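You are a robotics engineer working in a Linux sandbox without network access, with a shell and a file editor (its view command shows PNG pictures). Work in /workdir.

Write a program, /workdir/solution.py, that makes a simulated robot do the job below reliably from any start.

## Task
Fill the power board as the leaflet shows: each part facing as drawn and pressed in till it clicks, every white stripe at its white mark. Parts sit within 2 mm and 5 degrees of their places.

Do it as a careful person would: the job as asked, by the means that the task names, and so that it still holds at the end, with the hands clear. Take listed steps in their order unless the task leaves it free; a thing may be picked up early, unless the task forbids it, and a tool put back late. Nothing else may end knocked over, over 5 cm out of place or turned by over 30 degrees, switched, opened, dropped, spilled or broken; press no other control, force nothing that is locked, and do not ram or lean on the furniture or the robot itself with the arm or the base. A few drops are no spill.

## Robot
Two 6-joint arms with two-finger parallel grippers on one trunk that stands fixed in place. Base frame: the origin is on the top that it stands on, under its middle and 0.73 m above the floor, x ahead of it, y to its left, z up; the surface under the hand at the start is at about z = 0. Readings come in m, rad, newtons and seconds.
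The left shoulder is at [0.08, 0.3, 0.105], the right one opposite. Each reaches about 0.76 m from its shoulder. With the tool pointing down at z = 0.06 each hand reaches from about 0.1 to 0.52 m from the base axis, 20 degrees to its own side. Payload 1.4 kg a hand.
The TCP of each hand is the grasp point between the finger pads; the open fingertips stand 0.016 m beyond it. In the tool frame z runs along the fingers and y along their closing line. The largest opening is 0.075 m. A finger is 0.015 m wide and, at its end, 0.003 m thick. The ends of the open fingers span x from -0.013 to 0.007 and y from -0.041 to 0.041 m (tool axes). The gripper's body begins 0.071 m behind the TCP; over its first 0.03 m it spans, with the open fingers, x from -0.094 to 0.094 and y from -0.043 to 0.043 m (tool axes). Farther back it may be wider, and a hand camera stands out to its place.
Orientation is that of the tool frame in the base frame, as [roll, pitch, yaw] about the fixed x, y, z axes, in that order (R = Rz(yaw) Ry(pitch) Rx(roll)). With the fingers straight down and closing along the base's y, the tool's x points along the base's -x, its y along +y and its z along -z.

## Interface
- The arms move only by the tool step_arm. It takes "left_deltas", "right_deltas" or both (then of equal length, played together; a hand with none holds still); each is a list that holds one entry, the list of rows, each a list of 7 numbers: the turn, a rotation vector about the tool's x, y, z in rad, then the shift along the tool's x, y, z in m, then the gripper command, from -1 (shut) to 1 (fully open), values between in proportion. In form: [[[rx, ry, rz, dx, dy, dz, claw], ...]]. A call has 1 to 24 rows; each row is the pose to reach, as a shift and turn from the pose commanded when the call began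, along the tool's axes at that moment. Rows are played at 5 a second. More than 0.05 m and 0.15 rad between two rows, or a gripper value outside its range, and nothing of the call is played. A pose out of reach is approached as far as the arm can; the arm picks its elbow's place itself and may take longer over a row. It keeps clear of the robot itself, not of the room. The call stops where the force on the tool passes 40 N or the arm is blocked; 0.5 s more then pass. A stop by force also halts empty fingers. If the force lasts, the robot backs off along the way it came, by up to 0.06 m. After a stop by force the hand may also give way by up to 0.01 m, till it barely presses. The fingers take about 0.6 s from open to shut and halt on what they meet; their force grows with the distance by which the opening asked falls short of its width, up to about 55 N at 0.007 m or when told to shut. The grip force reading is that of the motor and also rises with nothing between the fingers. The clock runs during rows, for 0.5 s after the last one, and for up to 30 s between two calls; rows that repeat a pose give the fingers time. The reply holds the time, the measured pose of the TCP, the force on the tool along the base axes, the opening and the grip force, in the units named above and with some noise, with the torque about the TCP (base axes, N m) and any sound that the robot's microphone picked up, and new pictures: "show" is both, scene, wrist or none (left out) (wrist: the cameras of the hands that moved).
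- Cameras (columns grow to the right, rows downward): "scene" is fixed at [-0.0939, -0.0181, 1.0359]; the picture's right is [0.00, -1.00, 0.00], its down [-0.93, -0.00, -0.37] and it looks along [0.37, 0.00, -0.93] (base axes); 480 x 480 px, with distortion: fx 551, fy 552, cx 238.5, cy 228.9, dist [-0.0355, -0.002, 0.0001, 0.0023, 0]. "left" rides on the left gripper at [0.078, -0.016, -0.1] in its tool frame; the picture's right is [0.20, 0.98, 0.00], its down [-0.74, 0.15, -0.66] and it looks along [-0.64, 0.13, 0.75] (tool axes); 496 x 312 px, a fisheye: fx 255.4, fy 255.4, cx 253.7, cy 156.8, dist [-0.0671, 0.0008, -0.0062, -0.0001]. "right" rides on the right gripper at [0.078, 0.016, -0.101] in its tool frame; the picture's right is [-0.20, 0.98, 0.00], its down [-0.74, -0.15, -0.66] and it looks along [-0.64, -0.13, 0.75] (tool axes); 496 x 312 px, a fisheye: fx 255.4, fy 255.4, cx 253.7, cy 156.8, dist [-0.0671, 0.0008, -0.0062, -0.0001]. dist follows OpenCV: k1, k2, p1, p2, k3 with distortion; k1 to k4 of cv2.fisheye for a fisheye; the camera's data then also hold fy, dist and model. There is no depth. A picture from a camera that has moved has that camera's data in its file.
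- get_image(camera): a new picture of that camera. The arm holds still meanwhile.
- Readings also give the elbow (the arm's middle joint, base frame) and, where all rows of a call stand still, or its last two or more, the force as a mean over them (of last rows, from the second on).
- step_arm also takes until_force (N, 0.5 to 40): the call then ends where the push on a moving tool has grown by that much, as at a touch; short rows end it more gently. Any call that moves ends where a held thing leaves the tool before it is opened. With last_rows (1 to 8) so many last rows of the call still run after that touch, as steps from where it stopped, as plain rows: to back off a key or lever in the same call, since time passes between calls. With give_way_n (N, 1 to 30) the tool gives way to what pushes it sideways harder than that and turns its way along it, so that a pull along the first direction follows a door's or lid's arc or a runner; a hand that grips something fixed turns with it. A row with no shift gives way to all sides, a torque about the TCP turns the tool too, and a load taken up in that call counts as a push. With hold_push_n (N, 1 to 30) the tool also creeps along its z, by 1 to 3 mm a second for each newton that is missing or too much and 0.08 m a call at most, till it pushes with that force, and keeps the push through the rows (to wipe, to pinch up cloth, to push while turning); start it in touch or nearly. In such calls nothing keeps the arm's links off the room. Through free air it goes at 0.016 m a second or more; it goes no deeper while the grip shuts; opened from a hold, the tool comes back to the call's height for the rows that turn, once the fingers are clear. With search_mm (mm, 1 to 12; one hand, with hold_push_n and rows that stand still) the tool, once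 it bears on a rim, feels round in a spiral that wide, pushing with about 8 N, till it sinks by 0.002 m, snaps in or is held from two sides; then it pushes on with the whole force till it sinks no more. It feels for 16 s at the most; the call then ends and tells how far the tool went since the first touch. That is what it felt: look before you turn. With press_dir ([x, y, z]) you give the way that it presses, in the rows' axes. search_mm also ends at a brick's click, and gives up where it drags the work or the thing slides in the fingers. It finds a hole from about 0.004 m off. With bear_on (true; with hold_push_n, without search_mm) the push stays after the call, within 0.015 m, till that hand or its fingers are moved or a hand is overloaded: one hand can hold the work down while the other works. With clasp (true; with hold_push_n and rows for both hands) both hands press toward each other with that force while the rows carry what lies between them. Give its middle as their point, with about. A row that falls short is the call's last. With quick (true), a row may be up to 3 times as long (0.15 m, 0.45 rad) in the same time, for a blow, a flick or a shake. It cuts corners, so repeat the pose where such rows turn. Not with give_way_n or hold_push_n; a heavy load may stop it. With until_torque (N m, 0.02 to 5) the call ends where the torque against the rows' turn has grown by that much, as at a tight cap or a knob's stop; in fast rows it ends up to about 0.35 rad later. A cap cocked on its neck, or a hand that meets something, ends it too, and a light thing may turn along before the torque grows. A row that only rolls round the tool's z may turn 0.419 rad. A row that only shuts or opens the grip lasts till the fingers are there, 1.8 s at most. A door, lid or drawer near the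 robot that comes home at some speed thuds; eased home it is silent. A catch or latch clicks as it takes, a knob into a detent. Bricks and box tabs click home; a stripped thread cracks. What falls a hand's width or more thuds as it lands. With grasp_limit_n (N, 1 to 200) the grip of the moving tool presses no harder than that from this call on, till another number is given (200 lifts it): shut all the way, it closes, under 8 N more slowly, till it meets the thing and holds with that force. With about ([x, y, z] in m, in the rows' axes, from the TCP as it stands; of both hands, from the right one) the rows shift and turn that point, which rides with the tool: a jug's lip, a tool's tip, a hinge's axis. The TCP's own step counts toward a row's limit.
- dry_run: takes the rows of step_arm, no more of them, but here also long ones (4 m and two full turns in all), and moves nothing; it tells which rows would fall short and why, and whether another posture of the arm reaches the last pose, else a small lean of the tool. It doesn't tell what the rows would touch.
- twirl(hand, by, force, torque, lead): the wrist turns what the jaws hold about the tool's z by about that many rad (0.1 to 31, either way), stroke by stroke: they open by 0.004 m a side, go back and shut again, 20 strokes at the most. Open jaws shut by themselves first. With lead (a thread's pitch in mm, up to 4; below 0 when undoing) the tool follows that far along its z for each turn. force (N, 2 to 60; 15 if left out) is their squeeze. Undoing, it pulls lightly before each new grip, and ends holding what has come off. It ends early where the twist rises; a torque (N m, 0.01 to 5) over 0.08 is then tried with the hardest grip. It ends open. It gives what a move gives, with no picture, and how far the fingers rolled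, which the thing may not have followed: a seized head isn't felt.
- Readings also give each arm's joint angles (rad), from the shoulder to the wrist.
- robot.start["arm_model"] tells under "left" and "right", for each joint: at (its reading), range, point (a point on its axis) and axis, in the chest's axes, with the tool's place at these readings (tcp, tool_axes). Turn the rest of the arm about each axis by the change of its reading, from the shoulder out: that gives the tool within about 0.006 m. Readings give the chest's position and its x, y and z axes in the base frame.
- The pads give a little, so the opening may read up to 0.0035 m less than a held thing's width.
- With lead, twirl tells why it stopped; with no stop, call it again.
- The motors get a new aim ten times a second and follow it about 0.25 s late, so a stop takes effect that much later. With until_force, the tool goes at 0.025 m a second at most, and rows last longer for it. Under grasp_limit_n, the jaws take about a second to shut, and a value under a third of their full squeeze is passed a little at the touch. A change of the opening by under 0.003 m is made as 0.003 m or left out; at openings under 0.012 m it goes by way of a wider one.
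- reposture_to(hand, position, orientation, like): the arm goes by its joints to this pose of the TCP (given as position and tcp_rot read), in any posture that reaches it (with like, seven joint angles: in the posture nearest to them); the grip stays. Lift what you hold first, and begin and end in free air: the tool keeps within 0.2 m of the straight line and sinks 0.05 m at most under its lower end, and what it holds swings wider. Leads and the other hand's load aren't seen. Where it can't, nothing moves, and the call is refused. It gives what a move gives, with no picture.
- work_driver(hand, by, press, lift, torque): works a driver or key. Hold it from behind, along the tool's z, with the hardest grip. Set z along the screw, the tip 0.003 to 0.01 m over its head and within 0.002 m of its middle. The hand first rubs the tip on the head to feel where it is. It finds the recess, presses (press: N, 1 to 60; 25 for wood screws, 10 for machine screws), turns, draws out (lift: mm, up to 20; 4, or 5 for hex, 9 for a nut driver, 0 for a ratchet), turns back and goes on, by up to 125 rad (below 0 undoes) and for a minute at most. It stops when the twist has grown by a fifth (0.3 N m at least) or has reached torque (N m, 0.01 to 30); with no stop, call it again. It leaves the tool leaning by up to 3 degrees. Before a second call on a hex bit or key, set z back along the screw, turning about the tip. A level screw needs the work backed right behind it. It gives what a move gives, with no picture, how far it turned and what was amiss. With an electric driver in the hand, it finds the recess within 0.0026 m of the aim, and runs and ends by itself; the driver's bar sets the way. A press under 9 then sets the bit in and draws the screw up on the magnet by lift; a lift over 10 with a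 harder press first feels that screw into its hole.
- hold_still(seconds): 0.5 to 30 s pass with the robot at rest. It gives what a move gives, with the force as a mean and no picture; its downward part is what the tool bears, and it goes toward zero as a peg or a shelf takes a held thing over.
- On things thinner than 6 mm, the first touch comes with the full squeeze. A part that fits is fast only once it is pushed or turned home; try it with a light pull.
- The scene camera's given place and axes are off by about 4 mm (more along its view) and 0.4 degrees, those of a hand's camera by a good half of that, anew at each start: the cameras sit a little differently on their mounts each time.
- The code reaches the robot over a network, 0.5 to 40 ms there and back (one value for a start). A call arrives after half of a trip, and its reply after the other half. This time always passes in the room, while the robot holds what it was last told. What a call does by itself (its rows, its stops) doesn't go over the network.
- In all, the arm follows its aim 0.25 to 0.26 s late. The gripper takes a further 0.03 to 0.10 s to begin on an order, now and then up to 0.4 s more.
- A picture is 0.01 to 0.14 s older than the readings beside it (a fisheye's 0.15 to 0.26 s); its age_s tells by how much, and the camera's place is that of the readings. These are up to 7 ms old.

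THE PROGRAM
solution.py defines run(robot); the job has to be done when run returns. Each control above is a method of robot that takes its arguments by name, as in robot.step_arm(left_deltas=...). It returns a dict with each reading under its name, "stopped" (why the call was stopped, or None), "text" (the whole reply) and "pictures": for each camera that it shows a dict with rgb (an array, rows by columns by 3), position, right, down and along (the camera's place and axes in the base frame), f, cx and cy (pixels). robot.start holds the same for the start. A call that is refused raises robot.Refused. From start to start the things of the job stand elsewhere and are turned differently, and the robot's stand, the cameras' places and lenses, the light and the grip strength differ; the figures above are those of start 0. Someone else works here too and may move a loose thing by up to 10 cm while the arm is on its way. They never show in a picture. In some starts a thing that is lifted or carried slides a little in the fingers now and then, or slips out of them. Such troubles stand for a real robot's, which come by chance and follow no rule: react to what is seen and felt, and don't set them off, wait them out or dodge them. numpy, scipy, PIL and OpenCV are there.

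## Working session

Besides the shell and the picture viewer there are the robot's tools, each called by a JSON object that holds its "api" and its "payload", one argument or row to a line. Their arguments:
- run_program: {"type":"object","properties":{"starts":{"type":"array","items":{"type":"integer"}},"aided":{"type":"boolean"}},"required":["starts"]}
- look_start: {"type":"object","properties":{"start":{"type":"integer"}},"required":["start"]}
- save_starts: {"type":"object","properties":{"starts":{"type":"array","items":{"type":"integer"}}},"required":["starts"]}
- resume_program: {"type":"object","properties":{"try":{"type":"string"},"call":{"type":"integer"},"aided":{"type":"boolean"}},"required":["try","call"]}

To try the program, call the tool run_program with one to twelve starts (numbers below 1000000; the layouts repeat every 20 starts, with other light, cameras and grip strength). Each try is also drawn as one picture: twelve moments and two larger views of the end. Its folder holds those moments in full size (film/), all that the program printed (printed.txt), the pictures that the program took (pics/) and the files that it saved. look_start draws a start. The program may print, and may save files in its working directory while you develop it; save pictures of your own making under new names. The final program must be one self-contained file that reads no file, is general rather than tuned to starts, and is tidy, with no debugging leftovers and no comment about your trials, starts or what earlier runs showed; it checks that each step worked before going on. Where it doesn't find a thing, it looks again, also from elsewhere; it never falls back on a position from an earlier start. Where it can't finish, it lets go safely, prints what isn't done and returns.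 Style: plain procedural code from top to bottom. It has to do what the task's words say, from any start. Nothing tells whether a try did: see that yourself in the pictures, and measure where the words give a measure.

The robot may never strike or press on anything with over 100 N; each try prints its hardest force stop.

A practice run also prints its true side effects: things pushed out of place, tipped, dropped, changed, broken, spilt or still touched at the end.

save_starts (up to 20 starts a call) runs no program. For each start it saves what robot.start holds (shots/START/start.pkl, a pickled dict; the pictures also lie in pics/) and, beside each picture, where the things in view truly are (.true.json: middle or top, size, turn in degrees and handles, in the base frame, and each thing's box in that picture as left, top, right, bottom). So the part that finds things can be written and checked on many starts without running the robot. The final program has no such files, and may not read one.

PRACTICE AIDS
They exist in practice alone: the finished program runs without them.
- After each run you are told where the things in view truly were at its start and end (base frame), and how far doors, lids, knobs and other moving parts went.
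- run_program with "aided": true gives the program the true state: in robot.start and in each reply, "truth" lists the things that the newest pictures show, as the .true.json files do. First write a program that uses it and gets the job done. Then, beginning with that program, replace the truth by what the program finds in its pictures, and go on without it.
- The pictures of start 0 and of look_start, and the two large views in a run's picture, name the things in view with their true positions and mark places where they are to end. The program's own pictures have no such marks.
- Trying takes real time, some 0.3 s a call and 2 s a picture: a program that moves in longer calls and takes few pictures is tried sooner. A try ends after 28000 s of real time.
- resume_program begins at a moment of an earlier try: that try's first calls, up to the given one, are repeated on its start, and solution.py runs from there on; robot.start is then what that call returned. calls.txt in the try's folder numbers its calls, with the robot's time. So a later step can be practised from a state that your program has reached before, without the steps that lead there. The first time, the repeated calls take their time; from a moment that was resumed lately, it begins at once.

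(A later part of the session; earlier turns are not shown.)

```bash
cd /workdir; cat src/00_head.py src/05_shapes.py
```

```text
"""Fills the power board: finds each part, turns it upright from hand to hand and presses it home."""
from functools import cache
from types import SimpleNamespace as Record

import cv2
import numpy as np
from scipy import ndimage
from scipy.linalg import block_diag
from scipy.spatial import ConvexHull
from scipy.spatial.transform import Rotation

MM = 0.001
HANDS = ("left", "right")
SIDE = {"left": 1, "right": -1}
OTHER = {"left": "right", "right": "left"}
X, Y, Z = np.eye(3)
now = Record(base={hand: np.eye(4) for hand in HANDS})


# ---------------------------------------------------------------- geometry

def turn(vector):
    return cv2.Rodrigues(np.asarray(vector, float))[0]


def turn_vector(R):
    v = np.array([R[2, 1] - R[1, 2], R[0, 2] - R[2, 0], R[1, 0] - R[0, 1]]) / 2
    sine, cosine = np.linalg.norm(v), (np.trace(R) - 1) / 2
    if cosine < -0.95:
        return Rotation.from_matrix(R).as_rotvec()
    return v * np.arctan2(sine, cosine) / max(sine, 1e-12)


def turns(axis, angles):
    """Rotation matrices about one of the axes 0, 1, 2 for an array of angles."""
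    i, j = (axis + 1) % 3, (axis + 2) % 3
    R = np.zeros(np.shape(angles) + (3, 3))
    R[..., axis, axis] = 1
    R[..., i, i] = R[..., j, j] = np.cos(angles)
    R[..., j, i] = np.sin(angles)
    R[..., i, j] = -R[..., j, i]
    return R


def pose(R=np.eye(3), p=(0, 0, 0)):
    R, p = np.asarray(R, float), np.asarray(p, float)
    M = np.zeros(np.broadcast_shapes(R.shape[:-2], p.shape[:-1]) + (4, 4))
    M[..., :3, :3], M[..., :3, 3], M[..., 3, 3] = R, p, 1
    return M


def shift(p):
    return pose(p=p)


def inverse(M):
    R = np.swapaxes(M[..., :3, :3], -1, -2)
    return pose(R, -(R @ M[..., :3, 3:])[..., 0])


def carry(M, points):
    """Points moved by one pose or by each of a stack of poses."""
    moved = np.asarray(points) @ np.swapaxes(M[..., :3, :3], -1, -2)
    return moved + (M[:3, 3] if M.ndim == 2 else M[..., None, :3, 3])


def nudge(v):
    return pose(turn(v[:3]), v[3:])


def gap(A, B):
    """The turn and shift that lead from pose A to pose B, along A's axes."""
    D = inverse(A) @ B
    return np.r_[turn_vector(D[:3, :3]), D[:3, 3]]


def carry_nudge(M):
    """The matrix that takes a small nudge of a frame into the nudge of a pose M that rides on it."""
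    R = M[:3, :3].T
    return np.block([[R, np.zeros((3, 3))], [R @ np.cross(np.eye(3), M[:3, 3]).T, R]])


def unit(v):
    v = np.asarray(v, float)
    return v / (np.linalg.norm(v, axis=-1, keepdims=True) + 1e-12)


def frame(z, x):
    z = unit(z)
    x = unit(x - z * np.sum(x * z, -1, keepdims=True))
    return np.stack(np.broadcast_arrays(x, np.cross(z, x), z), -1)


def grid(*values):
    """Every combination of the values, one array for each argument."""
    return [a.ravel() for a in np.meshgrid(*values, indexing="ij")]


# ---------------------------------------------------------------- arm kinematics

LIMITS = np.array([[-2.583, 3.019], [-1.535, 2.059], [0.035, 3.054], [-1.535, 1.535], [0.035, 3.106], [-2.059, 2.059]])
UPPER_ARM, FOREARM, WRIST, TOOL = 0.264, np.array([0.245, 0, 0.06]), 0.074, np.array([0.044, 0, 0.16626])


def shoulder(hand):
    return np.array([0.06, 0.3 * SIDE[hand], 0.1048])


def links(hand, q):
    """The frames of the six joints and of the tool."""
    s, q = SIDE[hand], np.asarray(q)
    steps = [now.base[hand] @ pose(turns(2, -s * q[..., 0]), shoulder(hand)),
             pose(turns(1, q[..., 1]), [0.02, 0, 0]),
             pose(turns(1, q[..., 2] - np.pi / 2), [0, 0, UPPER_ARM]),
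             pose(turns(1, q[..., 3]), FOREARM),
             pose(turns(2, s * (q[..., 4] - np.pi / 2)), [WRIST, 0, 0]),
             pose(turns(1, np.pi / 2) @ turns(2, -s * q[..., 5])),
             shift(TOOL)]
    frames = steps[:1]
    for step in steps[1:]:
        frames.append(frames[-1] @ step)
    return frames


def tool_pose(hand, q):
    return links(hand, q)[-1]


def joints_for(hand, G):
    """Joint angles for one tool pose or a stack of them; NaN out of reach."""
    s, G = SIDE[hand], inverse(now.base[hand]) @ G
    wrist = G[..., :3, 3] - G[..., :3, :3] @ TOOL - shoulder(hand)
    heading = np.arctan2(wrist[..., 1], wrist[..., 0])
    R = turns(2, -heading) @ G[..., :3, :3]
    pitch, yaw = np.arctan2(-R[..., 2, 2], R[..., 0, 2]), np.arcsin(np.clip(R[..., 1, 2], -1, 1))
    pitch = np.where(pitch < -np.pi / 2, pitch + 2 * np.pi, pitch)
    out = np.hypot(wrist[..., 0], wrist[..., 1]) - 0.02 - WRIST * np.cos(pitch)
    up = wrist[..., 2] + WRIST * np.sin(pitch)
    span = np.hypot(out, up)
    cosine = (span ** 2 + UPPER_ARM ** 2 - FOREARM @ FOREARM) / (2 * span * UPPER_ARM)
    upper = np.arctan2(up, out) + np.arccos(np.where(abs(cosine) < 1, cosine, np.nan))
    fore = np.arctan2(up - UPPER_ARM * np.sin(upper), out - UPPER_ARM * np.cos(upper)) - np.arctan2(FOREARM[2], FOREARM[0])
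    rest = np.swapaxes(turns(1, pitch) @ turns(2, yaw) @ turns(1, np.pi / 2), -1, -2) @ R
    roll = np.arctan2(rest[..., 1, 0], rest[..., 0, 0])
    return np.stack([-s * heading, np.pi / 2 - upper, upper - fore, pitch + fore, np.pi / 2 + s * yaw, -s * roll], -1)


def jacobian(hand, q, at):
    """How the joints turn and shift a frame that rides on the tool, along that frame's axes."""
    s, frames = SIDE[hand], links(hand, q)
    axes = np.array([k * F[:3, i] for F, i, k in zip(frames, (2, 1, 1, 1, 2, 2), (-s, 1, 1, 1, s, -s))])
    arms = at[:3, 3] - np.array([F[:3, 3] for F in frames[:6]])
    return np.r_[(axes @ at[:3, :3]).T, (np.cross(axes, arms) @ at[:3, :3]).T]


# ---------------------------------------------------------------- cameras

def given_place(picture):
    return pose(frame(picture["along"], np.asarray(picture["right"])), picture["position"])


def project(lens, P):
    """Pixels of points that are given in the camera's frame."""
    k, x, y, z = lens["dist"], P[..., 0], P[..., 1], P[..., 2]
    if lens["model"] == "fisheye":
        r = np.hypot(x, y) + 1e-12
        t = np.arctan2(r, z)
        t2 = t * t
        s = np.where(t < 1.25, t * (1 + t2 * (k[0] + t2 * (k[1] + t2 * (k[2] + t2 * k[3])))), 9) / r
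        x, y = s * x, s * y
    else:
        z = np.maximum(z, 1e-3)
        x, y = x / z, y / z
        r2 = np.minimum(x * x + y * y, 2)
        s = 1 + r2 * (k[0] + r2 * (k[1] + r2 * k[4]))
        x, y = x * s + 2 * k[2] * x * y + k[3] * (r2 + 2 * x * x), y * s + k[2] * (r2 + 2 * y * y) + 2 * k[3] * x * y
    return np.stack([lens["cx"] + lens["f"] * x, lens["cy"] + lens["fy"] * y], -1)


def rays(lens, pixels):
    """Unit directions, in the camera's frame, in which the pixels look."""
    k = lens["dist"]
    x, y = (pixels[..., 0] - lens["cx"]) / lens["f"], (pixels[..., 1] - lens["cy"]) / lens["fy"]
    d = t = np.hypot(x, y) + 1e-12
    for _ in range(8):
        t2 = np.minimum(t * t, 1.8)
        t = d / (1 + t2 * (k[0] + t2 * (k[1] + (t2 * (k[2] + t2 * k[3]) if lens["model"] == "fisheye" else 0))))
    if lens["model"] != "fisheye":
        t = np.arctan(t)
    return np.stack([np.sin(t) * x / d, np.sin(t) * y / d, np.cos(t)], -1)


def pixel_jacobian(lens, P):
    """How the pixels of points in the camera's frame change as the points move."""
    here = project(lens, P)
    return np.stack([(project(lens, P + 1e-6 * axis) - here) / 1e-6 for axis in np.eye(3)], -1)


def motion_jacobian(points):
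    """How points move under a small turn and shift of their frame."""
    J = np.zeros(points.shape + (6,))
    for i, axis in enumerate(np.eye(3)):
        J[..., i], J[..., 3 + i] = np.cross(axis, points), axis
    return J


def sample(image, pixels, how=cv2.INTER_LINEAR):
    """The image's values at an array of pixels; zero outside."""
    flat = np.asarray(pixels, np.float32).reshape(-1, 2)
    padded = np.zeros((len(flat) // 512 + 1, 512, 2), np.float32)
    padded.reshape(-1, 2)[:len(flat)] = flat
    values = cv2.remap(image, padded, None, how).reshape((-1,) + image.shape[2:])
    return values[:len(flat)].reshape(pixels.shape[:-1] + image.shape[2:])


# ---------------------------------------------------------------- the parts (mm; they stand as on the board, front toward -x)

# Each paint's mean and spread of log(red / green), log(blue / green) and log(green / the bench's grey).
PAINTS = {"blue": (-0.44, 0.5, -0.65, 0.17, 0.13, 0.3), "navy": (-0.03, 0.19, -1.05, 0.05, 0.08, 0.4), "orange": (0.64, -0.66, -0.55, 0.12, 0.22, 0.28),
          "red": (0.95, 0.06, -1.1, 0.3, 0.08, 0.35), "yellow": (0.17, -0.92, -0.2, 0.05, 0.25, 0.3), "gold": (0.36, -0.4, -0.3, 0.15, 0.18, 0.28),
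          "winding": (0.15, -0.35, -0.85, 0.32, 0.15, 0.4), "black": (0, 0.03, -1.3, 0.04, 0.06, 0.4), "white": (-0.01, 0.02, 0, 0.04, 0.06, 0.3),
          "cream": (0.03, -0.045, 0.12, 0.02, 0.025, 0.25), "metal": (-0.015, 0.03, -0.3, 0.03, 0.04, 0.42),
          "pink": (0.3, 0.1, -0.2, 0.06, 0.05, 0.25), "slate": (-0.01, 0.08, -0.7, 0.03, 0.04, 0.25)}


def box(paint, xs, ys, zs):
    return paint, np.stack(grid(xs, ys, zs), -1)


def rod(paint, axis, middle, radius, ends, sides=16, arc=(0, 360)):
    """A round bar, or a slice of one, along an axis; middle holds its other two coordinates."""
    angle, along = grid(np.radians(np.linspace(*arc, sides + 1)), ends)
    return paint, np.insert(np.stack([np.cos(angle), np.sin(angle)], -1) * radius + middle, axis, along, 1)


def pins(*places):
    return [rod("metal", 2, place, 0.65, (-5, 0), 4) for place in places]


def rounded_box(paint, xs, ys, zs, radius):
    inner = box(paint, *[(low + radius, high - radius) for low, high in (xs, ys, zs)])[1]
    return paint, (inner[:, None] + radius * unit(np.stack(grid(*[(-1, 0, 1)] * 3), -1))).reshape(-1, 3)


SHAPES = {
    "fuse": [rod("cream", 1, (0, 5), 4.8, (-10, 10)), rod("metal", 1, (0, 5), 5.15, (-19, -10)), rod("metal", 1, (0, 5), 5.15, (10, 19))],
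    "relay": [box("blue", (-8, 8), (-14.5, 14.5), (0, 22)), box("white", (-7, 7), (9.5, 13.3), (21, 22.2)), *pins((4, 10), (-4, 10), (0, -10))],
    "terminal block": [box("orange", (-8, 8), (-16, 16), (0, 20)), *pins((3, -10.16), (3, 0), (3, 10.16)),
                       *[rod("metal", 2, (2, y), 2.8, (19, 20.3), 8) for y in (-10.16, 0, 10.16)],
                       *[box("black", (-8.2, -7), (y - 3, y + 3), (4, 11)) for y in (-10.16, 0, 10.16)]],
    "choke": [box("black", (-9, 9), (-16, 16), (0, 3)), rod("winding", 0, (0, 18.3), 14.6, (-6, 6), 20), rod("black", 0, (0, 18.3), 5, (-6.1, 6.1), 8), *pins((0, 9), (0, -9))],
    "transformer": [box("black", (-16, 16), (-21, 21), (0, 5)), box("black", (-8, 8), (-21, 21), (5, 38)),
                    rounded_box("yellow", (-15, 15), (-14.5, 14.5), (9, 32), 4), box("white", (-16.2, -12), (-4, 4), (0.5, 5.2)),
                    *pins((11, 7), (11, -7), (-11, 14), (-11, -14))],
    "control card": [box("red", (-0.8, 0.8), (-27, 27), (0, 40)), box("gold", (-1, 1), (-26, 26), (0.2, 7)),
                     box("metal", (-10, -0.8), (-17, 17), (13, 35))],
    "rectifier": [box("metal", (-8, -4), (-25, 25), (0, 40)), box("black", (-13, -8), (-15, 15), (1, 25)), *pins((6, 18), (6, -18), (-9, 0)),
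                  *[box("metal", (-4, 13), (y - 0.8, y + 0.8), (0, 40)) for y in np.linspace(-24.2, 24.2, 9)]],
    "capacitor": [rod("navy", 2, (0, 0), 17.5, (0, 50), 24), rod("white", 2, (0, 0), 17.7, (1, 49.5), 4, (156, 204)),
                  rod("metal", 2, (0, 0), 13.5, (49, 50.2), 20), box("white", (-17.3, -11), (-6, 6), (49, 50.4)), *pins((5, 0), (-5, 0))],
    "pink pad": [box("pink", (-105, 105), (-60, 60), (0, 12))],
    "grey pad": [box("slate", (-105, 105), (-60, 60), (0, 12))],
}


def solid(points):
    """The planes of a convex solid, its faces as triangles with their normals, and its edges with the normals beside them."""
    hull = ConvexHull(points)
    normals, edges = hull.equations[:, :3], []
    for face, (corners, neighbours) in enumerate(zip(hull.simplices, hull.neighbors)):
        edges += [[*points[np.delete(corners, k)], normals[face], normals[beside]] for k, beside in enumerate(neighbours)
                  if beside > face and normals[face] @ normals[beside] < 0.9999]
    return np.unique(hull.equations.round(7), axis=0), points[hull.simplices], normals, np.array(edges)


def hidden(model, points, eye):
    """Which points the part itself hides from the eye."""
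    inside, pace = model.planes[:, :3] @ points.T + model.planes[:, 3:] + 0.00006, model.planes[:, :3] @ (eye - points).T + 1e-12
    enter = np.maximum.reduceat(np.where(pace < 0, -inside / pace, 0), model.starts)
    leave = np.minimum.reduceat(np.where(pace > 0, -inside / pace, 1), model.starts)
    return (enter < leave).any(0)


def showing_edges(model, eye):
    """Which edge points show from the eye: those of the outline and of sharp bends."""
    facing = np.einsum("nkd,nd->nk", model.beside, unit(eye - model.edge)) > 0
    return ((facing[:, 0] != facing[:, 1]) | (facing.all(1) & model.sharp)) & ~hidden(model, model.edge, eye)


def sphere_points(count):
    k = np.arange(count) + 0.5
    z, angle = 1 - 2 * k / count, k * 2.39996
    return np.stack([np.sqrt(1 - z * z) * np.cos(angle), np.sqrt(1 - z * z) * np.sin(angle), z], -1)


SIGHT_LINES = sphere_points(150)


@cache
def model_of(kind):
    """Points on the part's skin and edges, and how much of each shows from every side."""
    chance, planes, skin, edge = np.random.default_rng(0), [], [], []
    corners = np.concatenate([points for _, points in SHAPES[kind]]) * MM
    low, high = corners.min(0), corners.max(0)
    size = np.linalg.norm(high - low)
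    for paint, points in SHAPES[kind]:
        faces, triangles, normals, edges = solid(points * MM)
        planes.append(faces)
        areas = np.linalg.norm(np.cross(triangles[:, 1] - triangles[:, 0], triangles[:, 2] - triangles[:, 0]), axis=1) / 2
        count = int(np.clip(220 * areas.sum() / size ** 2, 12, 1500 / len(SHAPES[kind])))
        k = np.searchsorted(np.cumsum(areas), (np.arange(count) + 0.5) / count * areas.sum())
        spots = np.einsum("nk,nkd->nd", chance.dirichlet([1.5] * 3, count), triangles[k])
        skin += [[*spot, *normal, areas.sum() / count, list(PAINTS).index(paint)] for spot, normal in zip(spots, normals[k])]
        for a, b, one, other in edges:
            length = np.linalg.norm(b - a)
            count = int(length / size * 22 + 0.7)
            edge += [[*a + (b - a) * (i + 0.5) / count, *unit(b - a), *one, *other, length / count] for i in range(count)]
    skin, edge = np.array(skin), np.array(edge)
    model = Record(kind=kind, corners=corners, low=low, high=high, middle=(low + high) / 2, size=size, planes=np.concatenate(planes),
                   starts=np.cumsum([0] + [len(p) for p in planes[:-1]]), skin=skin[:, :3], paint=skin[:, 7].astype(int), edge=edge[:, :3],
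                   along=edge[:, 3:6], beside=edge[:, 6:12].reshape(-1, 2, 3), sharp=(edge[:, 6:9] * edge[:, 9:12]).sum(1) < 0.5)
    eyes = model.middle + 0.2 * SIGHT_LINES
    model.skin_shown = np.array([skin[:, 6] * (skin[:, 3:6] @ line).clip(0) * ~hidden(model, model.skin, eye) for line, eye in zip(SIGHT_LINES, eyes)])
    model.edge_shown = np.array([edge[:, 12] * np.linalg.norm(np.cross(model.along, line), axis=1) * showing_edges(model, eye)
                                 for line, eye in zip(SIGHT_LINES, eyes)])
    return model
```

```bash
cd /workdir; cat src/10_board.py src/15_sight.py
```

```text
# ---------------------------------------------------------------- the board's print (mm; x away from the robot, y to the left)

BOARD_TOP = 0.021
HOLES = [(54, 83), (44, 83), (54, 38), (44, 38), (54, -7), (44, -7), (55, -54), (55, -90), (40, -72), (7, 82), (7, 68),
         (-15, 89), (-15, 61), (-2, 17), (-2, -1), (-49, 97), (-57, 97), (-53, 77), (-49, 54), (-57, 54), (-53, 34),
         (-52, -67.8), (-52, -78), (-52, -88.1)]
OUTLINES = [(49, -72, 14.8, 25.8), (-4, 75, 16.8, 21.8), (-2, 8, 9.8, 16.8), (-53, 87, 8.8, 15.3), (-53, 44, 8.8, 15.3),
            (-55, -78, 8.8, 16.8)]
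WHITE_BARS = [(-23.5, 75, 2.1, 5), (-53, 105, 9, 1.9), (-53, 62, 9, 1.9)]
CIRCLES = [(49, 83), (49, 38), (49, -7)]
TRACKS = [(7.6, [(55, 95), (55, -54)]), (7.6, [(43, 95), (43, -30), (36, -40), (36, -72)]), (4.6, [(43, 82), (7, 82)]),
          (4.6, [(7, 68), (7, 40), (-2, 30), (-2, 17)]), (4.6, [(-2, -1), (-2, -20), (6, -26), (43, -26)]),
          (3.8, [(-15, 89), (-26, 97), (-49, 97)]), (3.8, [(-15, 61), (-26, 54), (-49, 54)]),
          (4.6, [(-53, 77), (-34, 68), (-34, 8)]), (4.6, [(-53, 34), (-53, 22), (-61, 12), (-61, 8)]),
          (4.6, [(-34, -34), (-34, -70), (-42, -78), (-52, -78)]), (4.6, [(-61, -34), (-61, -50), (-52, -58), (-52, -68)])]
SMALL_CHIPS = [(16, -40 - 7 * i) for i in range(8)] + [(-2 - 5 * i, 36) for i in range(3)]
LETTERS = [(69, 103, 4), (69, 60, 4.3), (69, 15, 4.3), (67, -38, 6.8), (-16, 46, 4), (-17, 8, 4), (-20, -66, 9), (-28, -39, 4),
           (-68, -39, 4), (-67, 87, 4.5), (-67, 44, 4.5), (-69, -78, 9.5)]
PRINT_SPAN, PRINT_STEP = np.array([90, 130]), 0.5


def draw_print():
    """The board from above, as a colour picture."""
    fine = 4
    scale = fine / PRINT_STEP
    image = np.full((int(2 * PRINT_SPAN[0] * scale), int(2 * PRINT_SPAN[1] * scale), 3), 95, np.uint8)

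    def at(points):
        return np.round(((PRINT_SPAN - np.array(points, float))[:, ::-1] * scale + (fine - 1) / 2) * 16).astype(np.int32)

    def fill(points, colour):
        cv2.fillPoly(image, [at(points)], colour, shift=4)

    def rectangle(x, y, dx, dy):
        return [(x - dx, y - dy), (x - dx, y + dy), (x + dx, y + dy), (x + dx, y - dy)]

    def arc(x, y, r, half=np.pi):
        return [(x - r * np.cos(a), y + r * np.sin(a)) for a in np.linspace(-half, half, 60)]

    def stroke(points, closed, colour, width):
        cv2.polylines(image, [at(points)], closed, colour, int(width * scale), shift=4)

    white = (205, 210, 205)
    fill(rectangle(0, 0, 75, 110), (38, 88, 58))
    for width, points in TRACKS:
        stroke(points, False, (46, 114, 74), width)
    fill(rectangle(49, 97.2, 12, 2.2), (38, 88, 58))
    for x, y, dx, dy in OUTLINES:
        stroke(rectangle(x, y, dx, dy), True, white, 0.6)
    for bar in WHITE_BARS:
        fill(rectangle(*bar), white)
    for x, y in CIRCLES:
        stroke(arc(x, y, 18.3), True, white, 0.5)
        fill(arc(x, y, 23.5, 0.42) + arc(x, y, 11, 0.42)[::-1], white)
    for x, y in SMALL_CHIPS:
        fill(rectangle(x, y, 0.9, 1.7), (30, 36, 32))
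    for x, y, dy in LETTERS:
        fill(rectangle(x, y, 2.4, dy), (120, 150, 130))
    for x, y in HOLES:
        fill(arc(x, y, 2.9), (175, 178, 175))
        fill(arc(x, y, 1.45), (25, 25, 25))
    for side in (-1, 1):
        fill(rectangle(0, side * 114, 60, 6.5), (120, 124, 130))
    fill(rectangle(-7, -67, 5, 31), (190, 186, 170))
    return cv2.resize(image, None, fx=1 / fine, fy=1 / fine, interpolation=cv2.INTER_AREA).astype(np.float32)


def print_marks():
    """Middle and half width of the places of the print that are matched in pictures."""
    corners = [(x + i * dx, y + j * dy) for x, y, dx, dy in OUTLINES for i in (-1, 1) for j in (-1, 1) if y + j * dy < 100]
    wedges = [(x - r, y + j * w) for x, y in CIRCLES for r, w in ((21.5, 9), (12, 4)) for j in (-1, 1)]
    crossings = [(x + 6 * i, y + 17.5 * j) for x, y in CIRCLES for i in (-1, 1) for j in (-1, 1)]
    others = [(-23.5, 75), (7, 40), (-2, -20), (-34, 68), (-34, 54), (-42, -76), (-60, -50), (16, -47), (16, -75), (-7, 36)]
    return [(x, y, 4) for x, y in HOLES + corners + wedges] + [(x, y, 6) for x, y in crossings + others]


PRINT, MARKS = draw_print(), print_marks()
PRINT_GREY = PRINT[..., :2].mean(-1)


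def from_above(lens, image, camera, span, step):
    """The image as it lies on the plane z = 0 of the frame in which the camera's pose is given."""
    rows, columns = np.round(2 * np.array(span) / step).astype(int)
    xs, ys = np.meshgrid(*[top - step * (4 * np.arange(-1, n // 4 + 2) + 1.5) for top, n in zip(span, (rows, columns))], indexing="ij")
    pixels = project(lens, carry(inverse(camera), np.stack([xs, ys, 0 * xs], -1).reshape(-1, 3) * MM)).reshape(xs.shape + (2,))
    return cv2.remap(image, cv2.resize(pixels.astype(np.float32), None, fx=4, fy=4)[4:rows + 4, 4:columns + 4], None, cv2.INTER_LINEAR)


def greenness(rgb):
    return np.clip((rgb[..., 1] - np.maximum(rgb[..., 0], rgb[..., 2])) / (rgb[..., 1] + 10), -0.05, 0.3)


def print_search(view, camera, reach, headings, heights):
    """The camera's pose over the board at which the green of the picture best matches the board, and that match."""
    wanted = cv2.resize(greenness(PRINT), None, fx=0.25, fy=0.25, interpolation=cv2.INTER_AREA)
    green, best = cv2.GaussianBlur(greenness(view.rgb), (0, 0), 0.7), (-1, camera)
    for heading, height in zip(*grid(headings, heights)):
        trial = pose(turn(heading * Z), height * Z) @ camera
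        match = cv2.matchTemplate(from_above(view.lens, green, trial, PRINT_SPAN + reach, 2), wanted, cv2.TM_CCOEFF_NORMED)
        if match.max() > best[0]:
            cell = np.unravel_index(match.argmax(), match.shape)
            best = match.max(), shift(np.r_[2 * np.array(cell) - reach, 0] * MM) @ trial
    return best


def print_matches(view, camera, reach):
    """Marks of the print that are found within reach (mm) of where they are expected: points, pixels, quality."""
    above = from_above(view.lens, view.grey, camera, PRINT_SPAN, PRINT_STEP)
    free = from_above(view.lens, view.free, camera, PRINT_SPAN, PRINT_STEP)
    w, found = int(reach / PRINT_STEP), []
    for x, y, half in MARKS:
        r, c, h = *np.round((PRINT_SPAN - (x, y)) / PRINT_STEP).astype(int), int(half / PRINT_STEP)
        point = np.r_[PRINT_SPAN - np.array([r, c]) * PRINT_STEP, 0] * MM
        line = camera[:3, 3] - point
        grain = np.linalg.norm(line) / view.lens["f"] / (PRINT_STEP * MM) / np.sqrt(max(unit(line)[2], 0.01))
        if min(r, c) < h + w or free[r - h:r + h + 1, c - h:c + h + 1].min() < 0.9 or grain > 6:
            continue
        patch = cv2.GaussianBlur(PRINT_GREY[r - h - 6:r + h + 7, c - h - 6:c + h + 7], (0, 0), 0.65 * grain)[6:-6, 6:-6]
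        match = cv2.matchTemplate(above[r - h - w:r + h + w + 1, c - h - w:c + h + w + 1], patch, cv2.TM_CCOEFF_NORMED)
        i, j = np.unravel_index(match.argmax(), match.shape)
        if match[i, j] > 0.75 and 0 < i < match.shape[0] - 1 and 0 < j < match.shape[1] - 1:
            off = np.array([i - w + peak(*match[i - 1:i + 2, j]), j - w + peak(*match[i, j - 1:j + 2]), 0])
            found.append([*point, *project(view.lens, carry(inverse(camera), point - off * PRINT_STEP * MM)), match[i, j]])
    found = np.array(found).reshape(-1, 6)
    return found[:, :3], found[:, 3:5], found[:, 5]


def peak(before, at, after):
    """Where the top of a parabola through three values lies."""
    return (before - after) / (2 * (before + after - 2 * at) - 1e-9)


def fit_camera(lens, camera, spread, points, pixels, quality):
    """The camera's pose from matched points and an expected pose; the points' information, their pull and their number."""
    fitted, trust = camera, np.linalg.inv(spread)
    noise = 0.12 + 1.2 * (1 - quality)
    for tolerance in (1000, 30, 12, 8, 5, 3, 2, 2, 2):
        seen = carry(inverse(fitted), points)
        miss = (pixels - project(lens, seen)) / noise[:, None]
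        weight = 1 / (1 + (miss ** 2).sum(1) / tolerance ** 2) ** 2
        J = -pixel_jacobian(lens, seen) @ motion_jacobian(seen) / noise[:, None, None]
        told = np.einsum("n,nai,naj->ij", weight, J, J)
        pull = np.einsum("n,nai,na->i", weight, J, miss)
        fitted = fitted @ nudge(np.linalg.solve(told + trust, pull + trust @ gap(fitted, camera)))
    return fitted, told, trust @ gap(camera, fitted), int((weight > 0.3).sum())


def register(view, camera, spread):
    """Fits the camera's pose over the board to the print, from an expected pose with the given covariance."""
    J = motion_jacobian(inverse(camera)[:3, 3])
    doubt = np.sqrt(np.trace(J @ spread @ J.T)) / MM
    best, starts, reaches, leeway = (camera, np.zeros((6, 6)), np.zeros(6), 0), [camera], (3.5, 1.5), spread
    if (from_above(view.lens, greenness(view.rgb), camera, PRINT_SPAN, 4) > 0.12).mean() < (0.15 if doubt > 4 else 0.02):
        return best
    if doubt > 4:
        reach = 2 * int(min(doubt + 4, 25))
        found = print_search(view, camera, reach, np.arange(-2, 3) * reach / 1200, np.array([-1, 0, 1]) * reach / 4000)[1]
        around = np.array([(0, 0, 0), (1, 1, 0), (-1, -1, 0), (1, -1, 0), (-1, 1, 0)]) * 0.006
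        starts = [shift(step) @ start for step in around for start in (found, camera)]
        reaches, leeway = (6, 4, 2.5, 1.5), np.diag([0.06] * 3 + [0.02] * 3) ** 2
    for start in starts:
        result = (start,)
        for reach in reaches:
            result = fit_camera(view.lens, start, leeway, *print_matches(view, result[0], reach))
        miss = gap(camera, result[0])
        if result[3] > best[3] and miss @ np.linalg.solve(spread, miss) < 150 and (doubt <= 4 or result[3] >= 18):
            best = result
        if best[3] >= 30:
            break
    return best


# ---------------------------------------------------------------- finding a part's pose in a picture

def prepare(view):
    """Adds to a view how well each pixel fits each paint, and the way its edges run."""
    view.log = np.log(cv2.GaussianBlur(view.rgb, (0, 0), 0.5) + 8)
    tone = np.stack([view.log[..., 0] - view.log[..., 1], view.log[..., 2] - view.log[..., 1], view.log[..., 1]], -1)
    few = tone[::3, ::3].reshape(-1, 3)
    grey = few[(abs(few[:, :2]).max(1) < 0.22) & (few[:, 2] >= np.percentile(few[:, 2], 55))]
    view.tone = tone - np.float32(np.median(grey, 0) if len(grey) > 50 else [0, 0, 4.9])
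    width, counts = np.float32([0.04, 0.04, 0.12]), (80, 80, 40)
    cells = np.ravel_multi_index(tuple(np.moveaxis((view.tone / width + (40, 40, 28)).astype(int), -1, 0)), counts, mode="clip")
    usual = ndimage.gaussian_filter(np.bincount(cells.ravel(), minlength=np.prod(counts)).reshape(counts) / cells.size / width.prod(), 0.8)
    view.usual, view.fits = np.log(usual + 0.03).astype(np.float32).ravel()[cells], {}
    smooth = cv2.GaussianBlur(view.log, (0, 0), 0.6)
    gx, gy = cv2.Sobel(smooth, cv2.CV_32F, 1, 0) / 8, cv2.Sobel(smooth, cv2.CV_32F, 0, 1) / 8
    xx, yy, xy = (gx * gx).sum(-1), (gy * gy).sum(-1), (gx * gy).sum(-1)
    view.grain = cv2.GaussianBlur(np.stack([yy - xx, -2 * xy], -1) / (xx + yy + 0.005)[..., None], (0, 0), 0.7)


def paint_fit(view, paint):
    """The log odds, for each pixel, that it shows this paint."""
    if paint not in view.fits:
        mean, spread = np.float32(PAINTS[paint]).reshape(2, 3)
        odds = -0.5 * (((view.tone - mean) / spread) ** 2).sum(-1) - np.log(15.75 * spread.prod()) - view.usual
        view.fits[paint] = np.clip(odds, -2, 3)
    return view.fits[paint]


def in_sight(view, points):
    """The pixels of points in the camera's frame, and whether nothing known stands before them."""
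    pixels = project(view.lens, points)
    return pixels, sample(view.depth, pixels, cv2.INTER_NEAREST) > np.sqrt((points * points).sum(-1)) - 0.002


def likeness(view, model, poses, stride=1):
    """How well the picture shows the part at each of the poses, by colours and by edges, and how much of it is in sight."""
    M = (inverse(view.camera) @ poses).astype(np.float32)
    side = ((inverse(M)[:, :3, 3] - model.middle) @ SIGHT_LINES.T).argmax(1)
    used = np.flatnonzero(model.skin_shown[np.unique(side)].any(0))[::stride]
    pixels, seen = in_sight(view, carry(M, model.skin[used].astype(np.float32)))
    area, colours = model.skin_shown[:, used][side], 0
    for paint in np.unique(model.paint[used]):
        own = model.paint[used] == paint
        colours += (sample(paint_fit(view, list(PAINTS)[paint]), pixels[:, own]) * area[:, own] * seen[:, own]).sum(1)
    colours, share = colours / area.sum(1).mean(), (area * seen).sum(1) / area.sum(1)
    used = np.flatnonzero(model.edge_shown[np.unique(side)].any(0))[::stride]
    pixels, seen = in_sight(view, carry(M, model.edge[used].astype(np.float32)))
    way = unit(project(view.lens, carry(M, (model.edge + model.along * MM)[used].astype(np.float32))) - pixels)
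    grain, length = sample(view.grain, pixels), model.edge_shown[:, used][side]
    edges = grain[..., 0] * (way[..., 0] ** 2 - way[..., 1] ** 2) + grain[..., 1] * 2 * way[..., 0] * way[..., 1]
    return colours / 3 + (edges * length * seen).sum(1) / length.sum(1), share


def nudges(v):
    return pose(Rotation.from_rotvec(v[:, :3]).as_matrix(), v[:, 3:])


def best_near(views, model, start, spread, rounds=5, count=120):
    """The pose round the start (covariance along the part's axes) that the pictures show best, by drawing and narrowing."""
    trust, mean, scatter = np.linalg.inv(spread), np.zeros(6), spread
    for _ in range(rounds):
        v = mean + now.chance.normal(size=(count, 6)) @ np.linalg.cholesky(scatter).T
        v[0] = mean
        scores = sum(likeness(view, model, start @ nudges(v), 2)[0] for view in views) / len(views) - 0.004 * ((v @ trust) * v).sum(1)
        best = v[np.argsort(-scores)[:count // 10]]
        mean, scatter = best.mean(0), 0.8 * np.cov(best.T) + 0.12 * scatter
    return start @ nudge(mean)


def edge_misses(view, model, M, reach):
    """For the part's edges: how far (pixels) the picture's edges lie from them, how that depends on the pose, and how clear they are."""
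    shown = showing_edges(model, inverse(M)[:3, 3])
    points, along = model.edge[shown], model.along[shown]
    pixels, seen = in_sight(view, carry(M, points))
    by_point = pixel_jacobian(view.lens, carry(M, points)) @ M[:3, :3]
    across = unit((by_point @ along[..., None])[..., 0])[:, ::-1] * [1, -1]
    steps = np.arange(-reach - 1, reach + 1.1, 0.5)
    spots = pixels[:, None, None] + steps[:, None, None] * across[:, None, None] + np.array([-1, 0, 1])[:, None] * (across[:, ::-1] * [1, -1])[:, None, None]
    strip = sample(view.rgb, spots, cv2.INTER_CUBIC).mean(2)
    slope = np.linalg.norm(strip[:, 2:] - strip[:, :-2], axis=-1) / (strip.mean((1, 2))[:, None] + 30)
    tops = (slope[:, 1:-1] >= slope[:, 2:]) & (slope[:, 1:-1] > slope[:, :-2])
    k, n = (tops * np.sqrt(slope[:, 1:-1]) * np.exp(-(steps[2:-2] / reach) ** 2)).argmax(1) + 1, np.arange(len(points))
    miss = steps[k + 1] + 0.5 * np.clip(peak(slope[n, k - 1], slope[n, k], slope[n, k + 1]), -1, 1)
    clear = tops[n, k - 1] * np.clip(slope[n, k] / 0.15 - 0.2, 0, 1) * seen
    return miss, np.einsum("na,nai->ni", across, by_point @ motion_jacobian(points)), clear


def fit_edges(view, model, start, spread, first=None):
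    """The part's pose from its edges and from an expected pose; also what the picture alone tells, as information."""
    trust, fitted = np.linalg.inv(spread), start if first is None else first
    for reach in (3, 3, 2, 2, 1.5):
        miss, J, clear = edge_misses(view, model, inverse(view.camera) @ fitted, reach)
        step = np.zeros(6)
        for _ in range(3):
            weight = clear / (1 + ((miss - J @ step) / (0.45 * reach)) ** 2) ** 2 / 0.8 ** 2
            told = J.T * weight @ J
            step = np.linalg.solve(told + trust, J.T * weight @ miss + trust @ gap(fitted, start))
        fitted = fitted @ nudge(step)
    return fitted, told
```

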